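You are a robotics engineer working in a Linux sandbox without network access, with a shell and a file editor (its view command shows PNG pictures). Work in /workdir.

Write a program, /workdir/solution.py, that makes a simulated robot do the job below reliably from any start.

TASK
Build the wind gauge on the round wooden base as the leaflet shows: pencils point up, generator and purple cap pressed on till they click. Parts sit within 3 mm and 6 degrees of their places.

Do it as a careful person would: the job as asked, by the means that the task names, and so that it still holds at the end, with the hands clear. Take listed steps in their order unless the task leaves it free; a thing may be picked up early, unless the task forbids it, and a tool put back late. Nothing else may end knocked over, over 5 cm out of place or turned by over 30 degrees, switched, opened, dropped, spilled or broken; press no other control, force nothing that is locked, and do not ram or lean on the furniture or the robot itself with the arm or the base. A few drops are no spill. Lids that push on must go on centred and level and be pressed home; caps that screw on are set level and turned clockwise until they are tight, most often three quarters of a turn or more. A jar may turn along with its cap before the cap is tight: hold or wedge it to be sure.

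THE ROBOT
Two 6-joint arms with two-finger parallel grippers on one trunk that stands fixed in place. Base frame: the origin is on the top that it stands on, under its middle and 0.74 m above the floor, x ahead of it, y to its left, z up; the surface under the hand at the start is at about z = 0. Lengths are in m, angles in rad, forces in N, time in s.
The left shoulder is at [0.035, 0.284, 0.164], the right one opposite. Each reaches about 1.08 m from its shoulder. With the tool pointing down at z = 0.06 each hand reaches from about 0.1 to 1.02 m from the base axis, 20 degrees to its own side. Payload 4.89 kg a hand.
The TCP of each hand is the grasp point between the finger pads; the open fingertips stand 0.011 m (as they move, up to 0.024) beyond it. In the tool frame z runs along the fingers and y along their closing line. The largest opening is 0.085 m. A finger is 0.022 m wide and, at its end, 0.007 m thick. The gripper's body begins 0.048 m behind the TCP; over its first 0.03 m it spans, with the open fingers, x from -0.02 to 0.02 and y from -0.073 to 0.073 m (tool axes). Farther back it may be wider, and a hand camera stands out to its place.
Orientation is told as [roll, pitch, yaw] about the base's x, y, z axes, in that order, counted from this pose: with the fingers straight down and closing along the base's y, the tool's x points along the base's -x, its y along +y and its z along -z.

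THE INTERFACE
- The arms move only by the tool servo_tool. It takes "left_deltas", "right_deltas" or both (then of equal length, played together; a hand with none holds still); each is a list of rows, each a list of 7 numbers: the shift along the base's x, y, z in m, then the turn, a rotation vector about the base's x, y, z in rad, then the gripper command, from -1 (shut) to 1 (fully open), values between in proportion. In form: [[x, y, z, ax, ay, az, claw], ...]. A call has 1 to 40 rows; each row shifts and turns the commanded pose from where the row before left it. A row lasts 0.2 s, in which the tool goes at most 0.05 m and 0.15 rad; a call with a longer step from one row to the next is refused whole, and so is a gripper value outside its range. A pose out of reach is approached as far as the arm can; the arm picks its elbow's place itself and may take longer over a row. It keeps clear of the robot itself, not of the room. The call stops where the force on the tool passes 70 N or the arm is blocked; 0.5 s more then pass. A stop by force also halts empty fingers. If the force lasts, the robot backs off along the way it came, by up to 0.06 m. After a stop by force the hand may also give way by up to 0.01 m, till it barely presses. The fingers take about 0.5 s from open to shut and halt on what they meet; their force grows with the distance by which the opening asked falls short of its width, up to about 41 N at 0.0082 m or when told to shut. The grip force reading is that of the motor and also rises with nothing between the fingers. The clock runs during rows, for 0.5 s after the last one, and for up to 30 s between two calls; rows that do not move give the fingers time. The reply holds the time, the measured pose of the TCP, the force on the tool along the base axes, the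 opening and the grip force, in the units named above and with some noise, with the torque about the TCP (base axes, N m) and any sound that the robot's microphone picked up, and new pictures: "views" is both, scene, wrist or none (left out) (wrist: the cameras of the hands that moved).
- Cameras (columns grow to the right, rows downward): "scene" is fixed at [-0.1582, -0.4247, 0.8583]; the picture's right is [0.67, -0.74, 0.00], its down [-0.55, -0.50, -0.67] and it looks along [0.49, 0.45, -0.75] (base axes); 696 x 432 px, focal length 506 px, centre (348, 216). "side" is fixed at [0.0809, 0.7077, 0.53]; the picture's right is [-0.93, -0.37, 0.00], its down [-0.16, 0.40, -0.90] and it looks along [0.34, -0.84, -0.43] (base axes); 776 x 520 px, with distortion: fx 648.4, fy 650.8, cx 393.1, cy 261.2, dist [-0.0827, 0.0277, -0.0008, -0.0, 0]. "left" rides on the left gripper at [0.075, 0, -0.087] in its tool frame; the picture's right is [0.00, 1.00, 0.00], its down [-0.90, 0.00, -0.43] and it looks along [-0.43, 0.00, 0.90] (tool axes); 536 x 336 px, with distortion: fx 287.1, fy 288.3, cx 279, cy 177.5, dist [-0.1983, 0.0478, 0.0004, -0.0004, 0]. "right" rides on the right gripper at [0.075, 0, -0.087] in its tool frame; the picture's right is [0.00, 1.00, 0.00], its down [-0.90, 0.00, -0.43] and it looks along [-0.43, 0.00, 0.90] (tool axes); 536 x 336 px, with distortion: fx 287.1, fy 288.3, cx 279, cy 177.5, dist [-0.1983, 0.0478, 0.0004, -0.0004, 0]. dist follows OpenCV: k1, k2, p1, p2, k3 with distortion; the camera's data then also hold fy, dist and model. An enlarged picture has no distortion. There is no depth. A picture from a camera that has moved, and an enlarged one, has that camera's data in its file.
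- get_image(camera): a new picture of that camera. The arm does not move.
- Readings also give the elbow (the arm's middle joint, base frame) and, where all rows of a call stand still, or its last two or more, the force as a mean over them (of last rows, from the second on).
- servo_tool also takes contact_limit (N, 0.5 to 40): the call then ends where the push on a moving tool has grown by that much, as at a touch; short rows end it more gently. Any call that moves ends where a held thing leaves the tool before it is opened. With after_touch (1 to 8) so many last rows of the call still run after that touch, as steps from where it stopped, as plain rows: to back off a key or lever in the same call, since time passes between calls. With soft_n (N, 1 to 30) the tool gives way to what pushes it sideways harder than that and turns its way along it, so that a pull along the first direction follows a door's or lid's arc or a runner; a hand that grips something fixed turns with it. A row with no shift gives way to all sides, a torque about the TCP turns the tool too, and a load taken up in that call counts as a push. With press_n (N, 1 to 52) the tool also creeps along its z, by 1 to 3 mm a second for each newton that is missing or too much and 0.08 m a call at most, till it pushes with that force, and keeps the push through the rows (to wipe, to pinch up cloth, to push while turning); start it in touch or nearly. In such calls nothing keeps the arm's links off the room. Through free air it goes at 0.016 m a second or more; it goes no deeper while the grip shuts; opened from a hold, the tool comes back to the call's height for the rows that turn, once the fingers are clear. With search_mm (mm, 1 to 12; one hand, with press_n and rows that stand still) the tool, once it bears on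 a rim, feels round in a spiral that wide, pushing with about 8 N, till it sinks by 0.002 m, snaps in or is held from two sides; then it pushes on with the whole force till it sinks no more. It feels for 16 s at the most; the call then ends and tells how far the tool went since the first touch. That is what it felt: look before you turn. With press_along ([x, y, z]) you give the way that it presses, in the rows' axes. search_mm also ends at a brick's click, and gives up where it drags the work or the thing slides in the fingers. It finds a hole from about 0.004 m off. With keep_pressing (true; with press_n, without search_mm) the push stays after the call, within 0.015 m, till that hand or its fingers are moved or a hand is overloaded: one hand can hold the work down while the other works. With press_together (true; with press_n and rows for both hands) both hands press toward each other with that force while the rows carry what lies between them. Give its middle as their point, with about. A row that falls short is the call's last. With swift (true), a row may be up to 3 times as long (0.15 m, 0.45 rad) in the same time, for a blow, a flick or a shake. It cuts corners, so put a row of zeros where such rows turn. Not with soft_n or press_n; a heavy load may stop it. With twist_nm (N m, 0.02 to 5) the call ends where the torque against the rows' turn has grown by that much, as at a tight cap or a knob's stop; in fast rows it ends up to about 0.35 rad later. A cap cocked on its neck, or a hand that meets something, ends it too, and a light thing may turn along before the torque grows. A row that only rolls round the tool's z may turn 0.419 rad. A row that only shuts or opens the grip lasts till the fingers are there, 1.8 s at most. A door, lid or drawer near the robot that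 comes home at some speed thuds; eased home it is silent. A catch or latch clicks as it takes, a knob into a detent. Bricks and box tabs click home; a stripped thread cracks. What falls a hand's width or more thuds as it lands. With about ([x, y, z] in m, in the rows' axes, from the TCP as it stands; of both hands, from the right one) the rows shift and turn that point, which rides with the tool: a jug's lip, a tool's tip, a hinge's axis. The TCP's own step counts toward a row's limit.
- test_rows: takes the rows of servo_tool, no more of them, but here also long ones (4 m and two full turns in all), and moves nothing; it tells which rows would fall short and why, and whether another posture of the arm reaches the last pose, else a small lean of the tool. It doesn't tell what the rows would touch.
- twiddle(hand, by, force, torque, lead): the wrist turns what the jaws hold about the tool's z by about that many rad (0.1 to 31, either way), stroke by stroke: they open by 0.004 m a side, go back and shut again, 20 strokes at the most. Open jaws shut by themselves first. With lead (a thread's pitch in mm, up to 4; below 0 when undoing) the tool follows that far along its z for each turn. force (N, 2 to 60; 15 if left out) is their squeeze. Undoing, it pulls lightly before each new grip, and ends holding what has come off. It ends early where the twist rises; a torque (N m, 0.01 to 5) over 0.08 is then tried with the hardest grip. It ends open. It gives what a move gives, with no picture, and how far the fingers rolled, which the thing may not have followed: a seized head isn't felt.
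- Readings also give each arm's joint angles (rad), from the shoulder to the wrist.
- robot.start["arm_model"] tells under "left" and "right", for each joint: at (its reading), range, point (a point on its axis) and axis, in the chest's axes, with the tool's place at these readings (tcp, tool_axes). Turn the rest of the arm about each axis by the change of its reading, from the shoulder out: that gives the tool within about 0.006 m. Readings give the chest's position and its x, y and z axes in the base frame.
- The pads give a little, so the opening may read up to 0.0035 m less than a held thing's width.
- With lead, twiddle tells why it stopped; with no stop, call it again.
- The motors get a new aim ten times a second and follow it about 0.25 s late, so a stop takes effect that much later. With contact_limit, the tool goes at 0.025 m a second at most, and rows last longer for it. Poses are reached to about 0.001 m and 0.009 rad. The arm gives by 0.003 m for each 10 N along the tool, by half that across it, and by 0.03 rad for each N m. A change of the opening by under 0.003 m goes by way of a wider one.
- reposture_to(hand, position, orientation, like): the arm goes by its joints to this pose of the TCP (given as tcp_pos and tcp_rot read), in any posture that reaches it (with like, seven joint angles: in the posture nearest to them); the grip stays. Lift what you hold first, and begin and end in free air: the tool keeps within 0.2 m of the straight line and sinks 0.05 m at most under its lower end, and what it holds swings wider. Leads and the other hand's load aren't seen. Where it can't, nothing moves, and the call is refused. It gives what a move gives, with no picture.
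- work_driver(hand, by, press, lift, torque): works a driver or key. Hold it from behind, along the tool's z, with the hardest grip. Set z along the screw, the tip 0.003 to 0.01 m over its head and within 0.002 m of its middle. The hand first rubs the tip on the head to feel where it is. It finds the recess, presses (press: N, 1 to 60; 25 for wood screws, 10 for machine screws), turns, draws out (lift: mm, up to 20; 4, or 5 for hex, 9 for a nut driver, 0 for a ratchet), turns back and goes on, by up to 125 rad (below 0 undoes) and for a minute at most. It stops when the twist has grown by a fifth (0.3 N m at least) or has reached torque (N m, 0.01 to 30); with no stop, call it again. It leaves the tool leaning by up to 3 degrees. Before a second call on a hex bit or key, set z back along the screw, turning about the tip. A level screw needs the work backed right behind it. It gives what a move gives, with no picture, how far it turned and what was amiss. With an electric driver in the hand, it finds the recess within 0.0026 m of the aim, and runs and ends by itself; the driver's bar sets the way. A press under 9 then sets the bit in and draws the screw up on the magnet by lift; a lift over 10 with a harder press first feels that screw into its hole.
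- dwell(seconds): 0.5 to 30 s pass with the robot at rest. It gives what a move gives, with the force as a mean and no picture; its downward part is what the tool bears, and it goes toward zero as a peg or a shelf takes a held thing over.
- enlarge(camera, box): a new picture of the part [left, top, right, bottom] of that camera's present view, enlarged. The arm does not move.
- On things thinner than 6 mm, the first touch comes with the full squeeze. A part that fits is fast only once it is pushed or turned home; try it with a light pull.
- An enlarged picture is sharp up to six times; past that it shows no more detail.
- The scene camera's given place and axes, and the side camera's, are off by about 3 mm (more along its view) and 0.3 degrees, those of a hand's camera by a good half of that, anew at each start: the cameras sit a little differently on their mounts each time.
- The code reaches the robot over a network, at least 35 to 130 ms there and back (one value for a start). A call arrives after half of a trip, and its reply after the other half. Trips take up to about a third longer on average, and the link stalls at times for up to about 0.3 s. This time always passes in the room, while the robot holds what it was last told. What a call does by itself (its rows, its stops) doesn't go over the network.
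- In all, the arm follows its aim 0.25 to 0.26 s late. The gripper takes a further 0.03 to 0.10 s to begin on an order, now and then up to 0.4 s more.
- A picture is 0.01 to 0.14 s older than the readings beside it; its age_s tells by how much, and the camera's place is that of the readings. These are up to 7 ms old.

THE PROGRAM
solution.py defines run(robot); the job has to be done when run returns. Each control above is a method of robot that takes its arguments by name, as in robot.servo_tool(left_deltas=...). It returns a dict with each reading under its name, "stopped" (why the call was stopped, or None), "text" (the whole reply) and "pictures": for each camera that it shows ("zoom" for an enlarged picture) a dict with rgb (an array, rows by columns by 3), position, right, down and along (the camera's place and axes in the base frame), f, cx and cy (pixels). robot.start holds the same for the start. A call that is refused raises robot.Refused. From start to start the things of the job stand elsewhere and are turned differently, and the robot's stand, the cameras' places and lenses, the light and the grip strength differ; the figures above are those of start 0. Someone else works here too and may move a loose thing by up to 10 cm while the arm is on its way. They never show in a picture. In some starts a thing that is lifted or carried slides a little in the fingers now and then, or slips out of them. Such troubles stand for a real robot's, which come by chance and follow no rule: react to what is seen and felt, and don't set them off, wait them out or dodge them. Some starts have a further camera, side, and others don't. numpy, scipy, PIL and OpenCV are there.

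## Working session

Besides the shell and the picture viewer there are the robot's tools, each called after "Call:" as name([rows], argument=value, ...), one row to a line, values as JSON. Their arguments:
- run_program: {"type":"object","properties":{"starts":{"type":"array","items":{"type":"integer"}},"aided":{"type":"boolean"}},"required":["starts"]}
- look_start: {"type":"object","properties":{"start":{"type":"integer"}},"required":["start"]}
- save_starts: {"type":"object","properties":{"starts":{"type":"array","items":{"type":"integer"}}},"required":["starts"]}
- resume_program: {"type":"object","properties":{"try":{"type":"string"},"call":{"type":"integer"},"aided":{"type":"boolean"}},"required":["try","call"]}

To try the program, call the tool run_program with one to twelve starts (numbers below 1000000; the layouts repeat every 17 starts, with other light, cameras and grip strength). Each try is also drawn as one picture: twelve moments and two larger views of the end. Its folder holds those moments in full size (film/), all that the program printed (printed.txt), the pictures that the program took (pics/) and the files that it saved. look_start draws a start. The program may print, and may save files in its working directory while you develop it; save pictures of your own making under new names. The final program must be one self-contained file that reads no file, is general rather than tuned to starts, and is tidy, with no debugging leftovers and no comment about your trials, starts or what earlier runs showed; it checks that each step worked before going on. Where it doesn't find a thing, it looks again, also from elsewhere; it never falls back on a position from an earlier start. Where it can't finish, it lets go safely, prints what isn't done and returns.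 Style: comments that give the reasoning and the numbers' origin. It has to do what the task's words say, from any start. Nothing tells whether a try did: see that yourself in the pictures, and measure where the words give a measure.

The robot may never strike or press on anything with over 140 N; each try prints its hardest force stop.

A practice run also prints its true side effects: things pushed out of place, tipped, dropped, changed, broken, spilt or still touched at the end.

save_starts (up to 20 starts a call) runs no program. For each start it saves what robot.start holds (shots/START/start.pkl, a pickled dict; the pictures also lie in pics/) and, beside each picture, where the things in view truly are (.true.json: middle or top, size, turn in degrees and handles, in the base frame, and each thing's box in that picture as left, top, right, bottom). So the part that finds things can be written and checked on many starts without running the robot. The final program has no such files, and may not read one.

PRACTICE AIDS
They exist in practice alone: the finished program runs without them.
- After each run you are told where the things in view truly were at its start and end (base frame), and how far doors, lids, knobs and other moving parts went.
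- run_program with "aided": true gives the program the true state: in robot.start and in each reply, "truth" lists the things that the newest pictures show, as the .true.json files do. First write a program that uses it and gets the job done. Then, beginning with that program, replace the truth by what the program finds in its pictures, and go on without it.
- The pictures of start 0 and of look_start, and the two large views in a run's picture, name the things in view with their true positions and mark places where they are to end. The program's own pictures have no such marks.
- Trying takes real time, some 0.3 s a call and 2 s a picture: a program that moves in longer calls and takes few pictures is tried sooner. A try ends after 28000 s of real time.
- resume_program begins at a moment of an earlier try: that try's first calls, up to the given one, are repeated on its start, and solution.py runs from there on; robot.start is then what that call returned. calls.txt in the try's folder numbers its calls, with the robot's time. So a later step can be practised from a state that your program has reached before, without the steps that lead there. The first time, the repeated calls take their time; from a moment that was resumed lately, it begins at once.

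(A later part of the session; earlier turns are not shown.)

```bash
cd /workdir; cat src/10_head.py src/20_shapes.py src/30_parts.py
```

```text
"""Build the wind gauge of the leaflet with two arms and their hand cameras.

Every part is modelled as a solid. The program finds the parts by matching the solids' edges
to enlarged pictures, plans each grip and path against a model of the room, measures how a
part sits in the fingers, lowers it into place under force control and then checks by eye
that it is where the leaflet wants it. A step that fails is tried again from a new look.

Lengths are in metres, except in the outlines of solids, which are in millimetres.
A pose is a 4 x 4 matrix.
"""
import itertools
from contextlib import suppress
from copy import copy
from dataclasses import dataclass, replace
from functools import cached_property, lru_cache

import cv2
import numpy as np
from scipy.spatial import ConvexHull
from scipy.spatial.transform import Rotation

MM = 0.001
DEG = np.pi / 180
X, Y, Z = np.eye(3)
HANDS = ("left", "right")


class Setback(Exception):
    """A step did not work out, but may be tried again."""


# --------------------------------------------------------------------------------------------
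# Poses

def frame(rotation=np.eye(3), origin=(0, 0, 0)):
    pose = np.eye(4)
    pose[:3, :3], pose[:3, 3] = rotation, origin
    return pose


def shift(x=0.0, y=0.0, z=0.0):
    return frame(origin=(x, y, z))


def turn(axis, angle=1.0):
    return frame(Rotation.from_rotvec(np.multiply(axis, angle)).as_matrix())


def inverse(pose):
    return frame(pose[:3, :3].T, -pose[:3, :3].T @ pose[:3, 3])


def carry(pose, points):
    return np.asarray(points) @ pose[:3, :3].T + pose[:3, 3]


def length(vectors):
    return np.sqrt(np.einsum("...i,...i", vectors, vectors))


def unit(vectors):
    vectors = np.asarray(vectors, float)
    return vectors / np.maximum(length(vectors), 1e-12)[..., None]


def angle_between(a, b):
    return np.arccos(np.clip(unit(a) @ unit(b), -1, 1))


def heading(vector):
    return np.arctan2(vector[1], vector[0])


def slanted(tilt, bearing):
    """The direction that leans from the vertical by a tilt, towards a bearing; both in degrees."""
    return turn(Z, bearing * DEG)[:3, :3] @ turn(Y, tilt * DEG)[:3, 2]


def swing(a, b):
    """The shortest turn that takes direction a to direction b."""
    axis = np.cross(a, b)
    if length(axis) < 1e-9:
        axis = np.cross(a, X if abs(unit(a)[0]) < 0.9 else Y)
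    return turn(unit(axis), angle_between(a, b))


def difference(start, end):
    """The shift and the rotation vector, both in the base's axes, from one pose to another."""
    twist = Rotation.from_matrix(end[:3, :3] @ start[:3, :3].T).as_rotvec()
    return np.r_[end[:3, 3] - start[:3, 3], twist]


def moved(pose, step):
    """The pose after a shift, or after a step as difference() gives it."""
    rotation = turn(step[3:])[:3, :3] @ pose[:3, :3] if len(step) == 6 else pose[:3, :3]
    return frame(rotation, pose[:3, 3] + step[:3])


def box_distance(offsets, half):
    """Signed distance to boxes of the given half sizes, from offsets to their middles."""
    beyond = np.abs(offsets) - half
    return length(np.maximum(beyond, 0)) + np.minimum(beyond.max(-1), 0)


def box_crossing(offsets, ways, half):
    """After how many of its ways a ray enters and leaves a box, from an offset to its middle."""
    ways = np.where(ways == 0, 1e-12, ways)
    middle, spread = -offsets / ways, half / np.abs(ways)
    return np.maximum((middle - spread).max(-1), 0), (middle + spread).min(-1)


# --------------------------------------------------------------------------------------------
# Solids

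def arc(radius, first, last, centre=(0, 0), step=6):
    """Points on a circle between two angles, in degrees."""
    angles = np.linspace(first, last, int(abs(last - first) / step) + 2) * DEG
    return list(np.add(centre, radius * np.c_[np.cos(angles), np.sin(angles)]))


def circle(radius, centre=(0, 0)):
    return arc(radius, 0, 360, centre, step=12)[:-1]


def rectangle(x0, x1, y0, y1):
    return [(x0, y0), (x1, y0), (x1, y1), (x0, y1)]


def repeated(points, times):
    """A piece of outline, repeated round the origin."""
    turns = [turn(Z, 2 * np.pi * i / times)[:2, :2] for i in range(times)]
    return [rotation @ point for rotation in turns for point in points]


class Solid:
    """Outlines swept along z over a span (a prism) or, without a span, round z (as on a lathe).

    An outline runs anticlockwise round the material, so clockwise round a hole.
    """
    CELL = 0.1 * MM     # of the map of depths
    SPACING = 1.0 * MM  # of the points on edges and faces
    SHARP = 20 * DEG    # a lesser bend in an outline is part of a curve

    def __init__(self, outlines, span=None, place=np.eye(4)):
        self.outlines = [np.array(outline, float) * MM for outline in outlines]
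        self.span = None if span is None else np.array(span) * MM
        self.place, self.unplace = place, inverse(place)
        self.map_depths()
        self.sheets, creases = [], []
        for outline in self.outlines:
            creases += self.sweep_outline(outline)
        self.creases = self.placed(*map(np.concatenate, zip(*creases)))

    def placed(self, points, *directions):
        return [carry(self.place, points)] + [d @ self.place[:3, :3].T for d in directions]

    def map_depths(self):
        corners = np.concatenate(self.outlines)
        self.low = corners.min(0) - MM
        mask = np.zeros(np.ceil((corners.max(0) + MM - self.low) / self.CELL).astype(int)[::-1],
                        np.uint8)
        cv2.fillPoly(mask, [np.int32((outline - self.low) / self.CELL * 16)
                            for outline in self.outlines], 1, shift=4)
        if self.span is None:  # the axis is no surface
            axis = max(0, round(-self.low[0] / self.CELL))
            mask[:, :axis] = mask[:, axis + 1:axis + 2]
        self.depths = cv2.distanceTransform(mask, cv2.DIST_L2, 5) * self.CELL

    def depth(self, points):
        """How far the points lie inside the solid; zero outside."""
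        local = carry(self.unplace, points)
        if self.span is None:
            a, b = np.hypot(local[..., 0], local[..., 1]), local[..., 2]
        else:
            a, b = local[..., 0], local[..., 1]
        rows, columns = self.depths.shape
        depth = self.depths[np.clip((b - self.low[1]) / self.CELL + 0.5, 0, rows - 1).astype(int),
                            np.clip((a - self.low[0]) / self.CELL + 0.5, 0, columns - 1).astype(int)]
        if self.span is not None:
            ends = np.minimum(local[..., 2] - self.span[0], self.span[1] - local[..., 2])
            depth = np.clip(ends, 0, depth)
        return depth

    def sweep(self, points, normals, count):
        """Points, normals and the sweep's direction, each as an array [point, station, 3]."""
        a, b, na, nb = (v[:, None] + np.zeros(count) for v in (*points.T, *normals.T))
        if self.span is None:
            angles = (np.arange(count) + 0.5) * 2 * np.pi / count
            cos, sin = np.cos(angles) + 0 * a, np.sin(angles) + 0 * a
            swept = (a * cos, a * sin, b), (na * cos, na * sin, nb), (-sin, cos, 0 * a)
        else:
            heights = self.span[0] + (np.arange(count) + 0.5) / count * np.ptp(self.span)
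            swept = (a, b, heights + 0 * a), (na, nb, 0 * a), (0 * a, 0 * a, 1 + 0 * a)
        return [np.stack(v, -1) for v in swept]

    def sweep_outline(self, outline):
        """Keep the outline's surface; return its creases as points, normals and tangents."""
        sides = np.roll(outline, -1, 0) - outline
        outward = unit(sides[:, ::-1] * (1, -1))
        before = np.roll(outward, 1, 0)
        sharp = np.sum(outward * before, 1) < np.cos(self.SHARP)
        counts = np.ceil(length(sides) / self.SPACING - 0.01).astype(int)
        side = np.repeat(np.arange(len(sides)), counts)
        share = np.concatenate([(np.arange(n) + 0.5) / n for n in counts])
        points, normals = outline[side] + share[:, None] * sides[side], outward[side]
        if self.span is None:  # the axis is no surface
            normals[points[:, 0] < 1e-6] = 0
        following = np.roll(side, -1)
        smooth = (following == side) | ~sharp[following]

        def stations(radius):
            way = 2 * np.pi * radius if self.span is None else np.ptp(self.span)
            return int(np.ceil(way / self.SPACING))

        count = max(stations(outline[:, 0].max()), 48 if self.span is None else 1)
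        self.sheets.append((*self.placed(*self.sweep(points, normals, count)[:2]), smooth))
        creases = []
        for corner, normal in zip(outline[sharp], unit(outward + before)[sharp]):
            if stations(corner[0]) > 0:
                creases.append([v[0] for v in self.sweep(corner[None], normal[None],
                                                         stations(corner[0]))])
        for height, facing in zip(() if self.span is None else self.span, (-1, 1)):
            ones = np.ones(len(points))
            creases.append([np.c_[points, height * ones], unit(np.c_[normals, facing * ones]),
                            np.c_[-normals[:, 1], normals[:, 0], 0 * ones]])
        return creases

    def contours(self, eye):
        """Where the curved faces turn away from the eye: points, normals and tangents."""
        found = []
        for points, normals, smooth in self.sheets:
            facing = np.einsum("ijk,ijk->ij", normals, eye - points)
            for axis, allowed in ((0, smooth[:, None]), (1, self.span is None)):
                i, j = np.nonzero((facing * np.roll(facing, -1, axis) < 0) & allowed)
                k, m = (i + 1 - axis) % facing.shape[0], (j + axis) % facing.shape[1]
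                share = (facing[i, j] / (facing[i, j] - facing[k, m]))[:, None]
                found.append([v[i, j] + share * (v[k, m] - v[i, j]) for v in (points, normals)])
        points, normals = map(np.concatenate, zip(*found))
        return points, unit(normals), unit(np.cross(normals, eye - points))

    def surface(self):
        """Points and normals all over the solid."""
        found = [(p.reshape(-1, 3), n.reshape(-1, 3)) for p, n, _ in self.sheets]
        found.append(self.creases[:2])
        if self.span is not None:
            step = round(self.SPACING / self.CELL)
            flat = np.argwhere(self.depths[::step, ::step])[:, ::-1] * self.SPACING + self.low
            for height, facing in zip(self.span, (-1, 1)):
                found.append(self.placed(np.c_[flat, np.full(len(flat), height)],
                                         np.tile(facing * Z, (len(flat), 1))))
        return map(np.concatenate, zip(*found))


class Shape:
    """A union of solids."""

    def __init__(self, *solids):
        self.solids = solids
        points, normals = map(np.concatenate, zip(*(solid.surface() for solid in solids)))
        outside = ~self.holds(points + 0.3 * MM * normals)
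        points, normals = points[outside], normals[outside]
        self.low, self.high = points.min(0), points.max(0)
        self.middle, self.half = (self.low + self.high) / 2, (self.high - self.low) / 2
        _, spread = np.unique(np.round(points / (1.5 * MM)), axis=0, return_index=True)
        self.points, self.normals = points[spread], normals[spread]
        self.hull = self.points[ConvexHull(self.points).vertices] - self.middle
        creases = [np.concatenate(v) for v in zip(*(solid.creases for solid in solids))]
        # Where two solids join, a crease of one lies within a face of the other and doesn't show.
        side = np.cross(creases[1], creases[2])
        buried = sum(self.holds(creases[0] + 0.25 * MM * (creases[1] + 2 * sign * side), 0)
                     .astype(int) for sign in (-1, 0, 1))
        self.creases = [v[(buried == 0) | (buried == 2)] for v in creases]

    def holds(self, points, margin=0.15 * MM):
        return np.any([solid.depth(points) > margin for solid in self.solids], 0)

    def hides(self, points, eye):
        """Which of the points the shape hides from the eye, by steps along the lines of sight."""
        ways = unit(eye - points)
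        enter, leave = box_crossing(points - self.middle, ways, self.half)
        counts = np.maximum((leave - enter) / (0.7 * MM), 0).astype(int)
        ray = np.repeat(np.arange(len(points)), counts)
        steps = np.arange(len(ray)) - np.repeat(np.cumsum(counts) - counts, counts) + 0.5
        samples = points[ray] + (enter[ray] + 0.7 * MM * steps)[:, None] * ways[ray]
        return np.bincount(ray, self.holds(samples), len(points)) > 0

    def edges(self, eye):
        """The edges that show from the eye, as points, normals and tangents."""
        found = [self.creases] + [solid.contours(eye) for solid in self.solids]
        points, normals, tangents = map(np.concatenate, zip(*found))
        shown = length(np.cross(tangents, unit(eye - points))) > 0.35  # not seen end-on
        shown[shown] = ~self.hides((points + 0.1 * MM * normals)[shown], eye)
        return points[shown], normals[shown], tangents[shown]


def lathe(profile, place=np.eye(4)):
    return Solid([profile], None, place)


def prism(outline, z0, z1, place=np.eye(4), holes=()):
    return Solid([outline, *(hole[::-1] for hole in holes)], (z0, z1), place)


# --------------------------------------------------------------------------------------------
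# The kit. All sizes were measured in close-ups taken with the hand cameras. In its own frame a
# part stands as it does in the finished gauge, with z up from its underside.

POSTS = repeated([(0, 36)], 3)  # where the three pencils stand
ROUND = 24                      # a round part counts as having this many like sides


class Pinch:
    """Two opposite faces or lines of a part that the pads can close on.

    The patch that both pads touch is given by its middle and its half sizes across and along
    the way down. The cost says how much worse than the best such a hold is.
    """

    def __init__(self, closing, down, width, middle, across, along, cost=0.0):
        self.pose = frame(np.c_[np.cross(closing, down), closing, down], np.multiply(middle, MM))
        self.width, self.cost = width * MM, cost
        self.spots = MM * np.array([(x, 0, z) for x in np.linspace(-across, across, int(across) + 2)
                                    for z in np.linspace(-along, along, int(4 * along) + 2)])


def side_pinch(width, z0, z1, bearing=90, across=0, cost=0.0):
    """A pinch across a part's axis, between two heights; the bearing is in degrees."""
    return Pinch(turn(Z, bearing * DEG)[:3, 0], -Z, width, (0, 0, (z0 + z1) / 2), across, (z1 - z0) / 2, cost)


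class Kind:
    """A sort of thing: its colour, its shape, how often it repeats round z and how it is held."""

    def __init__(self, name, colours, solids, sides=1, pinches=(), reversible=False):
        self.name, self.solids = name, solids
        self.colour, *self.trimmings = colours.split()
        self.sides, self.pinches, self.reversible = sides, pinches, reversible

    @cached_property
    def shape(self):
        return Shape(*self.solids)

    @cached_property
    def symmetries(self):
        """The turns that leave the thing as it is."""
        turns = [turn(Z, 2 * np.pi * i / self.sides) for i in range(self.sides)]
        over = shift(*self.shape.middle) @ turn(Y, np.pi) @ shift(*-self.shape.middle)
        return np.array(turns + [each @ over for each in turns if self.reversible])

    def aligned(self, pose, like):
        """Among the poses that look like the given one, the nearest to another."""
        poses = pose @ self.symmetries
        pose = poses[np.argmax(np.einsum("nij,ij->n", poses[:, :3, :3], like[:3, :3]))]
        if self.sides == ROUND:
            pose = frame((swing(like[:3, 2], pose[:3, 2]) @ like)[:3, :3], pose[:3, 3])
        return pose


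def bevelled(half_width, bevel):
    """The section of a scoop's handle or tab: 14 high, with the lower corners cut."""
    side = [(half_width - bevel, -7), (half_width, bevel - 7), (half_width, 7)]
    return side + [(-x, y) for x, y in side[::-1]]


T_SLOT = [(10, -2.35), (5.4, -2.35), (5.4, -5.4), (0, -5.4), (0, 5.4), (5.4, 5.4), (5.4, 2.35), (10, 2.35)]
ALONG_X = frame(np.c_[Y, Z, X])

BASE = Kind("base", "wood blue", [
    lathe([(0, 0), (62, 0), (62, 11.4), (61.4, 12), (0, 12)]),
    *(lathe([(4.1, 12), (9, 12), (9, 32), (5.3, 32), (4.1, 30.8)], shift(*post * MM)) for post in POSTS)], 3)
# A pencil is 6.9 across its flats and 8 across its corners; it turns by itself to suit the pads.
PENCIL = Kind("pencil", "yellow wood", [
    lathe([(0, 0), (3.75, 0), (3.75, 72), (0.1, 88), (0, 88)])], ROUND, [side_pinch(7.4, 1, 71, across=2)])
SLEEVE = Kind("sleeve", "green", [
    lathe([(4.3, 1), (5.4, 0), (7.45, 0), (7.45, 40), (5.4, 40), (4.3, 39)])], ROUND,
    [side_pinch(15, 1, 39)], reversible=True)
DECK = Kind("deck", "blue", [
    prism(repeated(arc(10, 0, 180, POSTS[0], 12) + arc(20, 120, 180, step=12), 3), 0, 8,
          holes=[circle(4.5, post) for post in POSTS]),
    lathe([(12.3, 8), (16.3, 8), (16.3, 20), (13.3, 20), (12.3, 19)])], 3,
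    [side_pinch(32.6, 9, 19.5, bearing) for bearing in (0, 15, 30, 45)]
    + [Pinch(X, -Z, 20, (0, 28, 4), 8, 3.5, cost=1.5)])
GENERATOR = Kind("generator", "metal", [
    lathe([(0, 0), (11.7, 0), (11.7, 4), (11.9, 4), (11.9, 25.4), (11.3, 26), (5, 26), (5, 27.5), (2, 27.5),
           (2, 61.5), (1, 62.5), (0, 62.5)])], ROUND,
    [side_pinch(24, 1, 25), side_pinch(4, 36, 61, cost=2)])
HUB = Kind("hub", "orange", [
    prism(repeated([(18, -8.9), (18, 8.9)], 4), 0, 3, holes=[circle(2.25)]),
    prism(repeated([(18, -8.9), *np.add(T_SLOT, (8, 0)), (18, 8.9)], 4), 3, 17, holes=[circle(2.25)])], 4,
    [side_pinch(36, 3, 16.5, across=8), side_pinch(38, 3, 16.5, 45, across=6)])
# A scoop's x points out from the hub, from the back of its tab, and its y out of the bowl's mouth.
SCOOP = Kind("scoop", "white", [
    prism(bevelled(5, 1.2), 0, 4.8, ALONG_X), prism(bevelled(2, 1.2), 4.8, 37.5, ALONG_X),
    lathe(arc(17, -90, 0) + [(17, 0.5), (16, 0.5)] + arc(16, 0, -90),
          shift(53.5 * MM, 2 * MM) @ turn(X, -90 * DEG))], 1,
    [Pinch(Y, -Z, 4, (23, 0, 0.5), 11, 5.5), Pinch(Z, -Y, 14, (2.4, 0, 0), 2.2, 3.8),
     Pinch(Z, -Y, 14, (21, 0, 0), 12, 1, cost=0.5)]
    + [Pinch(turn(Y, angle * DEG)[:3, 2], -Y, 34, (53.5, 0.5, 0), 2, 2, cost=1) for angle in (-40, -20, 0, 20, 40)])
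DISC = Kind("disc", "black", [
    lathe([(2.25, 1.1), (3.4, 0), (16.9, 0), (16.9, 8), (3.4, 8), (2.25, 6.9)])], ROUND,
    [side_pinch(34, 0.5, 7.5), Pinch(Z, -X, 8, (10, 0, 0), 8, 5, cost=1)], reversible=True)
CAP = Kind("cap", "purple", [
    lathe([(2.1, 1), (3.2, 0), (8, 0), *arc(2.5, 0, 90, (5.5, 12.5), 12), (0, 15), (0, 10), (2.1, 10)])], ROUND,
    [side_pinch(16, 3, 12.5)])
KIT = {"yellow": (PENCIL, 3), "green": (SLEEVE, 3), "blue": (DECK, 1), "metal": (GENERATOR, 1),
       "orange": (HUB, 1), "red": (SCOOP, 1), "white": (SCOOP, 3), "black": (DISC, 1), "purple": (CAP, 1)}

# The wooden fixtures on the mat, which the fingers have to keep clear of.
HOLDER = Kind("holder", "wood", [lathe([(5.2, 0), (10, 0), (10, 20), (5.2, 20)])], ROUND)
PEG = Kind("peg", "wood", [lathe([(0, 0), (3.3, 0), (3.3, 14.5), (0, 14.5)])], ROUND)
STAND = Kind("stand", "wood", [
    prism(rectangle(0, 42, -10, 10), 0, 14),
    prism([(0, -10), (16, -10), *np.add(T_SLOT, (6, 0)), (16, 10), (0, 10)], 14, 27)])
STOPS = Kind("stops", "wood", [prism(rectangle(-12, 12, -70, -63), 0, 7, turn(Z, angle * DEG))
                               for angle in (0, 120, 240)], 3)


class Thing:
    """A part or a fixture, and where it is believed to be."""

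    def __init__(self, kind, pose, colour=None, loose=False):
        self.kind, self.shape, self.pose = kind, kind.shape, pose
        self.colour, self.loose = colour or kind.colour, loose
        self.evidence = 0.0  # on which it was recognised

    @property
    def colours(self):
        return self.colour, *self.kind.trimmings

    @property
    def middle(self):
        return carry(self.pose, self.shape.middle)

    @property
    def radius(self):
        return length(self.shape.half)

    def box(self):
        return self.pose @ shift(*self.shape.middle), self.shape.half

    def corners(self, margin=0.0):
        signs = np.array(list(itertools.product((-1, 1), repeat=3)))
        return carry(self.pose, self.shape.middle + signs * (self.shape.half + margin))

    def points(self):
        return carry(self.pose, self.shape.points)

    def normals(self):
        return self.shape.normals @ self.pose[:3, :3].T
```

```bash
cd /workdir; cat src/40_arms.py src/45_vision.py
```

```text
# --------------------------------------------------------------------------------------------
# The robot's geometry

TOOL_DOWN = np.diag([-1.0, 1, -1])  # the tool's axes at roll = pitch = yaw = 0
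FULL_OPENING = 0.085


def tip_reach(opening):
    """How far the fingertips stand beyond the TCP.

    The fingers swing on links 57.5 mm long; that gives the 11 to 24 mm of the robot's notes.
    """
    return np.sqrt(0.0575 ** 2 - (opening / 2 - 0.0057) ** 2) - 0.033


def gripper_boxes(opening):
    """The hand as boxes (middles, half sizes) in the tool frame, for y >= 0; the pad comes first.

    The sizes are from the robot's notes and from pictures that one hand took of the other.
    """
    y, z = opening / 2 / MM, tip_reach(opening) / MM
    limits = MM * np.array([
        (-11, 11, y, y + 7, z - 38, z),                    # pad
        (-8, 8, y + 6, y + 14, z - 38, z - 6),             # its backing
        (-15, 15, y, y + 20, z - 48, z - 33),              # knuckle
        (-20, 20, y + 1, y + 34, z - 58, z - 41),          # links
        (-20, 20, y + 1, max(55, y + 34), -50, z - 58),
        (-20, 20, -1, max(68, y + 31), -100, -48),         # palm and cranks
        (-38, 38, -1, 38, -150, -100),                     # body
        (-55, -30, -1, 17, -119, -80),                     # connector
        (63, 101, -1, 16, -115, -80),                      # camera
        (38, 70, -1, 5, -126, -100)])                      # its stalk
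    return (limits[:, ::2] + limits[:, 1::2]) / 2, (limits[:, 1::2] - limits[:, ::2]) / 2


def gripper_distance(points, opening):
    """The distance of points in the tool frame to the hand."""
    middles, halves = gripper_boxes(opening)
    folded = np.array(points)
    folded[..., 1] = np.abs(folded[..., 1])
    return box_distance(folded[..., None, :] - middles, halves).min(-1)


@lru_cache(None)
def gripper_points(opening):
    """Points along the edges of the hand's boxes, in the tool frame."""
    grid = np.array(list(itertools.product(np.linspace(-1, 1, 9), repeat=3)))
    wires = grid[np.sum(np.abs(grid) == 1, 1) >= 2]
    points = np.concatenate([middle + half * wires for middle, half in zip(*gripper_boxes(opening))])
    return np.r_[points, points * (1, -1, 1)]


class Arm:
    """Kinematics of one arm, and a chain of balls that wraps it.

    The lengths are those of robot.start["arm_model"]. The left arm is the mirror image of the
    right one, so all is worked out for a right arm and mirrored. The joint that never moves
    is left out.
    """
    UPPER, FORE, SIDE, WRIST, TOOL = 0.425, 0.392, 0.134, 0.1, 0.242
    # Within the joints' ranges; the fifth keeps 22 degrees from where the wrist's axes line up.
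    LIMITS = np.array([(-2.8, 2.8), (-1.5, 1.8), (0.3, 2.8), (-1.0, 4.6), (0.38, 2.76), (-3.0, 3.0)])
    HAND_BALLS = np.array([(0, 0, -0.242, 0.044), (0, 0, -0.27, 0.042), (0, 0, -0.205, 0.042),
                           (0, 0, -0.165, 0.042), (0, 0, -0.122, 0.044), (-0.04, 0, -0.1, 0.028),
                           (0.083, 0, -0.098, 0.025), (0, 0.04, -0.07, 0.035),
                           (0, -0.04, -0.07, 0.035), (0, 0.025, -0.03, 0.03),
                           (0, -0.025, -0.03, 0.03), (0, 0.018, 0.006, 0.022),
                           (0, -0.018, 0.006, 0.022)])
    LINK_BALLS, SHOULDER_BALLS = 31, 3
    COLUMN = slice(0, 4)          # the balls of the base, which stay put
    INNER = slice(0, 14)          # base, shoulder and upper arm
    FOREARM = slice(18, 25)
    OUTER = slice(26, None)       # wrist and hand
    HAND = slice(-9, None)
    LINKS = slice(0, -9)
    # The robot keeps its own parts further apart than they need; found with test_rows.
    SHYNESS = MM * np.repeat([16, 20, 20, 26, 6, 0], [4, 3, 7, 4, 20, 7])

    def __init__(self, start, hand):
        self.base = np.add(start["arm_model"][hand]["point"][0], start["chest position"])
        self.mirror = np.array([1, -1 if hand == "left" else 1, 1])

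    def joints(self, poses):
        """The joint angles for tool poses, elbow up; NaN where there are none within limits."""
        poses = np.reshape(poses, (-1, 4, 4))
        axes = poses[:, :3, :3] * self.mirror * self.mirror[:, None]
        wrist = (poses[:, :3, 3] - self.base) * self.mirror - self.TOOL * axes[:, :, 2]
        with np.errstate(invalid="ignore"):
            radius = np.hypot(wrist[:, 0], wrist[:, 1])
            pan = np.arctan2(wrist[:, 1], wrist[:, 0]) - np.arcsin(self.SIDE / radius)
            rest = Rotation.from_rotvec(np.nan_to_num(-pan)[:, None] * Z).as_matrix() @ axes @ TOOL_DOWN
            pitch = np.arctan2(rest[:, 0, 2], rest[:, 2, 2])
            ahead = np.sqrt(radius ** 2 - self.SIDE ** 2) - self.WRIST * np.cos(pitch)
            up = wrist[:, 2] + self.WRIST * np.sin(pitch)
            elbow = np.arccos((ahead ** 2 + up ** 2 - self.UPPER ** 2 - self.FORE ** 2)
                              / (2 * self.UPPER * self.FORE))
            lift = np.arctan2(ahead, up) - np.arctan2(self.FORE * np.sin(elbow),
                                                      self.UPPER + self.FORE * np.cos(elbow))
            joints = np.c_[pan, lift, elbow, lift + elbow - pitch,
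                           np.arccos(np.clip(-rest[:, 1, 2], -1, 1)),
                           -np.arctan2(rest[:, 1, 0], rest[:, 1, 1])]
        joints[~np.all((joints > self.LIMITS[:, 0]) & (joints < self.LIMITS[:, 1]), 1)] = np.nan
        return joints

    def skeleton(self, joints):
        """Tool poses; and elbow, first wrist joint, the link after it and the arm plane's normal."""
        pan, lift, elbow, bend, tilt, roll = np.reshape(joints, (-1, 6)).T
        pitch = lift + elbow - bend
        ahead = np.c_[np.cos(pan), np.sin(pan), 0 * pan]
        side = np.cross(Z, ahead) * self.mirror

        def link(angle):
            return (np.sin(angle)[:, None] * ahead + np.cos(angle)[:, None] * Z) * self.mirror

        middle = self.base + self.UPPER * link(lift)
        wrist = middle + self.FORE * link(lift + elbow)
        onward = link(pitch + np.pi / 2)
        axes = (Rotation.from_rotvec(pan[:, None] * Z)
                * Rotation.from_euler("YXZ", np.c_[pitch, np.pi / 2 - tilt, -roll])).as_matrix()
        poses = np.tile(np.eye(4), (len(pan), 1, 1))
        poses[:, :3, :3] = axes @ TOOL_DOWN * self.mirror * self.mirror[:, None]
        poses[:, :3, 3] = wrist + self.SIDE * side + self.WRIST * onward + self.TOOL * poses[:, :3, 2]
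        return poses, middle, wrist, onward, side

    def tool(self, joints):
        return self.skeleton(joints)[0]

    def balls(self, joints):
        """Centres [posture, ball, 3] and radii of the balls round the arm."""
        poses, elbow, wrist, onward, side = self.skeleton(joints)
        base = self.base + 0 * side
        chain = [(base - 0.13 * Z, 0.078)] + [(base + z * Z, 0.068) for z in (-0.07, -0.02, 0.025)]
        chain += [(base + s * side, 0.066) for s in (0.06, 0.11, 0.155)]
        chain += [(base + 0.138 * side + s * (elbow - base), 0.06 if s < 0.2 else 0.054)
                  for s in np.arange(1, 8) / 8]
        chain += [(elbow + s * side, 0.066) for s in (0.155, 0.1, 0.05, 0.007)]
        chain += [(elbow + 0.007 * side + s * (wrist - elbow), 0.047) for s in np.arange(1, 8) / 8]
        chain += [(wrist + s * side, 0.045) for s in (-0.015, 0.03, 0.08, 0.134)]
        chain += [(wrist + self.SIDE * side + s * onward, 0.044) for s in (-0.022, 0.05)]
        hand = np.einsum("nij,kj->nki", poses[:, :3, :3], self.HAND_BALLS[:, :3]) + poses[:, None, :3, 3]
        centres, radii = zip(*chain)
        return np.concatenate([np.stack(centres, 1), hand], 1), np.r_[radii, self.HAND_BALLS[:, 3]]

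    @classmethod
    def shy(cls, centres, radii):
        """The balls as large as the robot takes them to be when it keeps clear of itself."""
        return centres, radii + cls.SHYNESS[:len(radii)]

    def own_clearance(self, centres, radii):
        """How far wrist and hand keep from the rest of their own arm."""
        pairs = (self.OUTER, self.INNER), (self.HAND, self.FOREARM)
        return np.min([ball_gap((centres[:, a], radii[a]), (centres[:, b], radii[b]))
                       for a, b in pairs], 0)


def ball_gap(one, other):
    """The least gap between two sets of balls, for each posture."""
    apart = length(one[0][:, :, None] - other[0][:, None])
    return (apart - one[1][:, None] - other[1]).min((1, 2))


# --------------------------------------------------------------------------------------------
# Measuring in pictures

def camera_frame(picture):
    axes = Rotation.from_matrix(np.c_[picture["right"], picture["down"], picture["along"]])
    return frame(axes.as_matrix(), picture["position"])


def sample(image, pixels):
    """The image's values at an array [rows, columns, 2] of pixel positions."""
    return cv2.remap(image, np.float32(pixels), None, cv2.INTER_LINEAR, borderMode=cv2.BORDER_REPLICATE)


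def relative_slopes(rgb):
    """The colours' gradients along x and y, relative to the brightness there."""
    scale = 8 * (cv2.GaussianBlur(rgb.max(2), (0, 0), 6) + 40)[..., None]
    return [cv2.Sobel(rgb, -1, dx, 1 - dx) / scale for dx in (1, 0)]


def clearness(rise):
    """How sure an edge with that relative gradient is, from 0 to 1."""
    excess = np.maximum(rise - 0.004, 0)  # 0.004 is the grain's share
    return excess / (excess + 0.015)


# Hue (degrees), saturation and brightness, least and most: what the parts show under warm and
# cold, dim and glaring light, with some room to spare.
TINTS = {"red": ((-15, 0.5, 0.1), (10, 1, 1)), "orange": ((11, 0.56, 0.1), (33, 1, 1)),
         "yellow": ((28, 0.42, 0.1), (55, 1, 1)), "green": ((105, 0.3, 0.1), (165, 1, 1)),
         "blue": ((205, 0.36, 0.1), (235, 1, 1)), "purple": ((258, 0.24, 0.1), (320, 1, 1)),
         "white": ((-20, 0, 0.28), (340, 0.3, 1)), "metal": ((-20, 0, 0.12), (340, 0.3, 1)),
         "black": ((-20, 0, 0), (340, 0.35, 0.36)), "wood": ((22, 0.2, 0.15), (55, 0.6, 1))}
GREYS = ("white", "metal", "black")


def shades(colour):
    """The colours that one can be mistaken for."""
    return next(family for family in (GREYS, ("wood", "yellow", "orange"), (colour,)) if colour in family)


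def grown(mask, pixels):
    size = 2 * int(np.ceil(pixels)) + 1
    return cv2.dilate(np.uint8(mask), cv2.getStructuringElement(cv2.MORPH_ELLIPSE, (size, size))) > 0


def distinct(spots, along, cell):
    """One of each bunch of edge points that a picture can't tell apart, by place and direction."""
    directions = np.round(np.arctan2(along[:, 1], along[:, 0]) * 3 / np.pi) % 3
    return np.sort(np.unique(np.c_[np.round(spots / cell), directions] @ (1 << 22, 4, 1), return_index=True)[1])


def in_sight(points, eye, arms, blockers):
    """Which of the points neither an arm (tool pose, opening, balls) nor a blocker hides from the eye."""
    shown = np.ones(len(points), bool)
    for tool, opening, centres, radii in arms:
        along = np.clip(unit(points - eye) @ (centres - eye).T, 0, length(points - eye)[:, None])
        shown &= np.all(length(centres - eye) ** 2 - along ** 2 > radii ** 2, 1)
        middles, halves = gripper_boxes(opening)
        count = 6 if length(eye - tool[:3, 3]) < 0.125 else 10  # a camera doesn't see itself
        middles = np.r_[middles[:count], middles[:count] * (1, -1, 1)]
        halves = np.tile(halves[:count], (2, 1)) + 0.3 * MM
        local = carry(inverse(tool), points)[:, None]
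        enter, leave = box_crossing(local - middles, carry(inverse(tool), eye) - local, halves)
        shown &= ~np.any(enter < np.minimum(leave, 1), 1)
    for thing in blockers:
        if shown.any():
            back = inverse(thing.pose)
            shown[shown] = ~thing.shape.hides(carry(back, points[shown]), carry(back, eye))
    return shown


class View:
    """An enlarged picture (which has no distortion), with its camera and where the arms were."""
    interest = np.ones((1, 1), np.float32)  # how much the edges count at each pixel

    def __init__(self, picture, hand, mount, mount_error, arms):
        self.rgb = np.float32(picture["rgb"])
        self.hand, self.arms = hand, arms
        # The picture's axes have more digits than the tool's. But its place is off by an amount
        # that doesn't turn with the hand, so the place is taken from the TCP's.
        self.told = camera_frame(picture)
        self.told[:3, 3] = arms[HANDS.index(hand)][0][:3, 3] - self.told[:3, :3] @ inverse(mount)[:3, 3]
        self.camera = self.told @ mount_error
        # The given centre counts from the picture's corner, array indices from a pixel's middle.
        self.focal, self.centre = picture["f"], np.array([picture["cx"], picture["cy"]]) - 0.5

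    @property
    def eye(self):
        return self.camera[:3, 3]

    @cached_property
    def slopes(self):
        return [slope * self.interest[..., None] for slope in relative_slopes(cv2.GaussianBlur(self.rgb, (0, 0), 1.0))]

    def without_lines(self, scale):
        """The picture without the mat's grid, whose lines are 0.6 mm wide; scale is in pixels a metre."""
        return cv2.morphologyEx(self.rgb, cv2.MORPH_OPEN, np.ones((2 * int(0.6 * MM * scale) + 3,) * 2))

    def tinted(self, colours):
        hsv = cv2.cvtColor(cv2.GaussianBlur(self.rgb, (0, 0), 0.8) / 256, cv2.COLOR_RGB2HSV)
        hsv[..., 0] = (hsv[..., 0] + 20) % 360 - 20
        return np.any([cv2.inRange(hsv, *TINTS[colour]) for colour in colours], 0)

    def within(self, mask):
        """The same picture, in which only the edges within a mask count."""
        view = copy(self)
        vars(view).pop("slopes", None)
        view.interest = self.interest * mask
        return view

    def only(self, colours):
        return self.within(grown(self.tinted(colours), 1 + self.focal / 250))

    def silhouette(self, things, margin):
        """The pixels that things cover, with a margin round them."""
        rows, columns = self.rgb.shape[:2]
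        covered = np.zeros((rows, columns), bool)
        for thing in things:
            pixels, depths = self.project(thing.points())
            if depths.min() > 0.02:
                mask = np.zeros((rows + 2, columns + 2), bool)
                mask[tuple(np.clip(pixels + 1.5, 0, (columns + 1, rows + 1)).astype(int).T[::-1])] = True
                covered |= grown(mask[1:-1, 1:-1], 1 + (margin + MM) * self.focal / depths.mean())
        return covered

    def project(self, points):
        local = carry(inverse(self.camera), points)
        return self.centre + self.focal * local[..., :2] / local[..., 2:], local[..., 2]

    def rays(self, pixels):
        flat = (np.asarray(pixels) - self.centre) / self.focal
        return unit(np.concatenate([flat, np.ones_like(flat[..., :1])], -1) @ self.camera[:3, :3].T)

    def on_level(self, pixels, height):
        """The points at that height which the pixels show."""
        rays = self.rays(pixels)
        return self.eye + rays * ((height - self.eye[2]) / rays[..., 2:])

    def shows(self, points, blockers=()):
        """Which of the points are in the picture, and hidden neither by an arm nor by a blocker."""
        pixels, depths = self.project(points)
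        shown = (depths > 0) & np.all((pixels > 3) & (pixels < np.subtract(self.rgb.shape[1::-1], 4)), 1)
        shown[shown] = in_sight(points[shown], self.eye, self.arms, blockers)
        return shown

    def edges_of(self, shape, pose, blockers=()):
        """The points and tangents, in the shape's frame, of the edges that this picture shows."""
        points, normals, tangents = shape.edges(carry(inverse(pose), self.eye))
        shown = self.shows(carry(pose, points + 0.1 * MM * normals), blockers)
        points, tangents = points[shown], tangents[shown]
        pixels, ahead = (self.project(carry(pose, each))[0] for each in (points, points + MM * tangents))
        kept = distinct(pixels, ahead - pixels, 3)
        return points[kept], tangents[kept]

    def match(self, points, tangents, reach):
        """Seek each model edge within reach in the picture, across its direction.

        Returns how far off it is found (in metres at its distance), how clear it is there
        (0 to 1), and the direction in space in which that offset counts.
        """
        pixels, depths = self.project(points)
        along = unit(self.project(points + 0.1 * MM * tangents)[0] - pixels)
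        across = along[:, ::-1] * (1, -1)
        span = max(reach * self.focal / np.median(depths), 2.0)
        steps = np.linspace(-span, span, 2 * int(np.ceil(span)) + 3)
        dx, dy = (sample(slope, pixels[:, None] + steps[:, None] * across[:, None]) for slope in self.slopes)
        rise, skew = (length(dx * way[:, :1, None] + dy * way[:, 1:, None]) for way in (across, along))
        before, here, after = rise[:, :-2], rise[:, 1:-1], rise[:, 2:]
        offsets = steps[1:-1] + (steps[1] - steps[0]) * np.clip(
            (before - after) / np.minimum(2 * (before - 2 * here + after), -1e-9), -0.5, 0.5)
        clear = clearness(here - 1.5 * skew[:, 1:-1]) * ((here > before) & (here >= after))
        best = np.arange(len(points)), np.argmax(clear * np.exp(-2 * (offsets / span) ** 2), 1)
        flat = (pixels - self.centre) / self.focal
        ways = np.c_[across, -np.sum(across * flat, 1)] @ self.camera[:3, :3].T
        return offsets[best] * depths / self.focal, clear[best], ways


class Cutout:
    """The surroundings of a spot in a picture, turned to face the spot and scaled to cells."""
    BINS = 12  # of an edge's direction

    def __init__(self, view, spot, radius, cell):
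        self.spot, self.cell, self.count = spot, cell, int(radius / cell) + 2
        self.distance = length(spot - view.eye)
        self.axes = (swing(view.camera[:3, 2], spot - view.eye) @ view.camera)[:3, :3]
        self.eye = view.eye
        cells = np.moveaxis(np.mgrid[-self.count:self.count + 1, -self.count:self.count + 1][::-1], 0, -1)
        grid = spot + cell * cells @ self.axes[:, :2].T
        scale = view.focal / self.distance
        plain = view.without_lines(scale) if cell > 0.7 * MM else view.rgb
        smooth = cv2.GaussianBlur(plain, (0, 0), max(0.7, 0.55 * cell * scale))
        pixels = view.project(grid)[0]
        self.rgb = sample(smooth, pixels)
        coarse = view.shows(grid[::3, ::3].reshape(-1, 3)).reshape(grid[::3, ::3].shape[:2])
        self.shown = np.kron(coarse, np.ones((3, 3), bool))[:len(grid), :len(grid)]
        self.maps = self.edge_maps(cells + self.count, self.shown * sample(view.interest, pixels))

    def edge_maps(self, pixels, interest):
        """For each direction, how clearly an edge that runs across it passes near each cell."""
        dx, dy = relative_slopes(self.rgb)
        xx, xy, yy = (np.sum(a * b, 2) for a, b in ((dx, dx), (dx, dy), (dy, dy)))
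        rise, angle = np.sqrt(np.hypot(xx - yy, 2 * xy)), np.arctan2(2 * xy, xx - yy) / 2
        across = np.stack([np.cos(angle), np.sin(angle)], -1)
        crest = (rise >= sample(rise, pixels + across)) & (rise > sample(rise, pixels - across))
        clear = clearness(rise) * crest * interest
        apart = np.abs((angle / np.pi * self.BINS - np.arange(self.BINS)[:, None, None] + self.BINS / 2)
                       % self.BINS - self.BINS / 2)
        lines = np.float32(clear * np.clip(2 - apart, 0, 1))
        return np.array([np.minimum(2.7 * cv2.GaussianBlur(each, (0, 0), 1.1), 1) for each in lines])

    def template(self, points, tangents):
        """The rows of cells (map, down, right), counted from the middle, that edges fall on."""
        local, along = (points - self.eye) @ self.axes, tangents @ self.axes
        flat = local[..., :2] / local[..., 2:]
        along = along[..., :2] - flat * along[..., 2:]
        bins = np.round(np.arctan2(along[..., 0], -along[..., 1]) / np.pi * self.BINS) % self.BINS
        return np.concatenate([bins[..., None], np.round(flat[..., ::-1] * self.distance / self.cell)], -1).astype(int)

    def scores(self, cells, reach):
        """The mean of the maps over each template's cells, for all shifts within reach."""
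        steps = int(reach / self.cell)
        windows = np.lib.stride_tricks.sliding_window_view(self.maps, (2 * steps + 1,) * 2, (1, 2))
        down, right = np.moveaxis(np.clip(cells[..., 1:] + self.count - steps, 0, 2 * (self.count - steps)), -1, 0)
        return windows[cells[..., 0], down, right].mean(-3)

    def best_shift(self, scores):
        """The shift in space that belongs to the highest of the scores."""
        cells = np.array(np.unravel_index(np.argmax(scores), scores.shape)) - len(scores) // 2
        return self.axes[:, :2] @ cells[::-1] * self.cell


def nudge(shape, pose, views, reach, firmness, blockers=()):
    """The pose, shifted to where the shape's edges as a whole match all the pictures best."""
    shifts = np.moveaxis(np.mgrid[-14:15, -14:15, -14:15], 0, -1).reshape(29, -1, 3) * reach / 14
    # A shift has to be worth a few edge points, and more where the pose is firmly known.
    total = -np.sum((shifts @ firmness[:3, :3] / 2 + 4 * shifts / reach ** 2) * shifts, -1)
    for view in views:
        points, tangents = view.edges_of(shape, pose, blockers)
        if len(points) > 10:
            points, spot = carry(pose, points), carry(pose, shape.middle)
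            cut = Cutout(view, spot, length(shape.half) + reach, max(reach / 14, 0.35 * MM))
            scores = cut.scores(cut.template(points, tangents @ pose[:3, :3].T), reach)
            total += len(points) * sample(scores, shifts @ cut.axes[:, :2] / cut.cell + len(scores) // 2)
    return moved(pose, shifts.reshape(-1, 3)[np.argmax(total)])


def stiffness(shifts, turns, axes=np.eye(3)):
    """How firmly a pose is known, from the spreads of its shifts and turns along the given axes."""
    both = np.kron(np.eye(2), axes)
    return both @ np.diag(1 / np.r_[np.ones(3) * shifts, np.ones(3) * turns] ** 2) @ both.T


LOOSE = stiffness(0.02, 0.5)
EDGE_SPREAD = 0.4 * MM  # taken as one edge point's error; neighbours err together, hence so large


def edge_equations(view, pose, points, tangents, reach):
    """Weighted linear equations for the step that brings the edges onto the picture's."""
    points = carry(pose, points)
    offsets, clear, ways = view.match(points, tangents @ pose[:3, :3].T, reach)
    weights = np.sqrt(clear / (1 + (3 * offsets / reach) ** 2)) / EDGE_SPREAD
    return points, ways * weights[:, None], offsets * weights


def fit(shape, pose, views, reach=3 * MM, firmness=LOOSE, blockers=()):
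    """The pose near the given one at which the shape's edges lie on the pictures' edges."""
    prior = pose
    if reach > 1.5 * MM:
        pose = nudge(shape, pose, views, reach, firmness, blockers)
    for stage, width in enumerate(np.geomspace(np.clip(reach / 2, 0.6 * MM, 2 * MM), 0.6 * MM, 10)):
        if stage % 4 == 0:
            seen = [(view, *view.edges_of(shape, pose, blockers)) for view in views]
        left, right = firmness.copy(), firmness @ difference(pose, prior)
        for view, points, tangents in seen:
            if len(points):
                points, ways, offsets = edge_equations(view, pose, points, tangents, width)
                rows = np.c_[ways, np.cross(points - pose[:3, 3], ways)]
                left, right = left + rows.T @ rows, right + rows.T @ offsets
        # The damping holds what the edges don't tell, such as a round part's turn about its axis.
        pose = moved(pose, np.linalg.solve(left + stiffness(0.002, 0.05), right))
    return pose


def support(shape, pose, views, blockers=()):
    """For each picture, how well each edge point that should show in it is borne out (0 to 1)."""
    found = []
    for view in views:
        points, tangents = view.edges_of(shape, pose, blockers)
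        if len(points) == 0:
            found.append(np.zeros(0))
            continue
        points = carry(pose, points)
        offsets, clear, _ = view.match(points, tangents @ pose[:3, :3].T, 0.8 * MM)
        slack = 0.25 * MM + 0.7 * view.project(points)[1] / view.focal
        found.append(np.minimum(2 * clear, 1) * np.exp(-0.5 * (offsets / slack) ** 2))
    return found


def calibrate(shape, pose, views, blockers=()):
    """Fit a shape's pose together with the errors of the cameras' mounts.

    A mount's error turns with its hand while the shape stays, so pictures from many sides
    tell them apart. Corrects the views; returns the pose and the errors.
    """
    errors = {hand: np.eye(4) for hand in HANDS}
    # The robot's notes put a hand camera's error at a few millimetres and tenths of a degree.
    firmness = np.diag(np.r_[np.diag(LOOSE), np.tile(np.diag(stiffness(0.003, 0.3 * DEG)), 2)])
    seen = []
    for view in views:  # each picture gets a pose of its own, to match its edges from
        view.camera = view.told
        own = fit(shape, pose, [view], 9 * MM, stiffness(0.006, 0.5 * DEG), blockers)
        local, tangents = view.edges_of(shape, own, blockers)
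        points, ways, offsets = edge_equations(view, own, local, tangents, 0.6 * MM)
        ways = ways @ view.told[:3, :3]
        seen.append((view, local, ways, offsets + np.sum(ways * carry(inverse(view.told), points), 1)))
    for _ in range(4):
        left = firmness.copy()
        right = firmness @ np.concatenate([np.zeros(6)] + [difference(errors[h], np.eye(4)) for h in HANDS])
        for view, local, ways, levels in seen:
            points, outside = carry(inverse(view.camera) @ pose, local), ways @ view.camera[:3, :3].T
            rows, first = np.zeros((len(points), 18)), 6 + 6 * HANDS.index(view.hand)
            rows[:, :6] = np.c_[outside, np.cross(local @ pose[:3, :3].T, outside)]
            rows[:, first:first + 6] = -np.c_[ways, np.cross(points, ways)]
            left, right = left + rows.T @ rows, right + rows.T @ (levels - np.sum(ways * points, 1))
        step = np.linalg.solve(left, right).reshape(3, 6)
        pose = moved(pose, step[0])
        errors = {hand: moved(errors[hand], change) for hand, change in zip(HANDS, step[1:])}
        for view in views:
            view.camera = view.told @ errors[view.hand]
    return pose, errors
```

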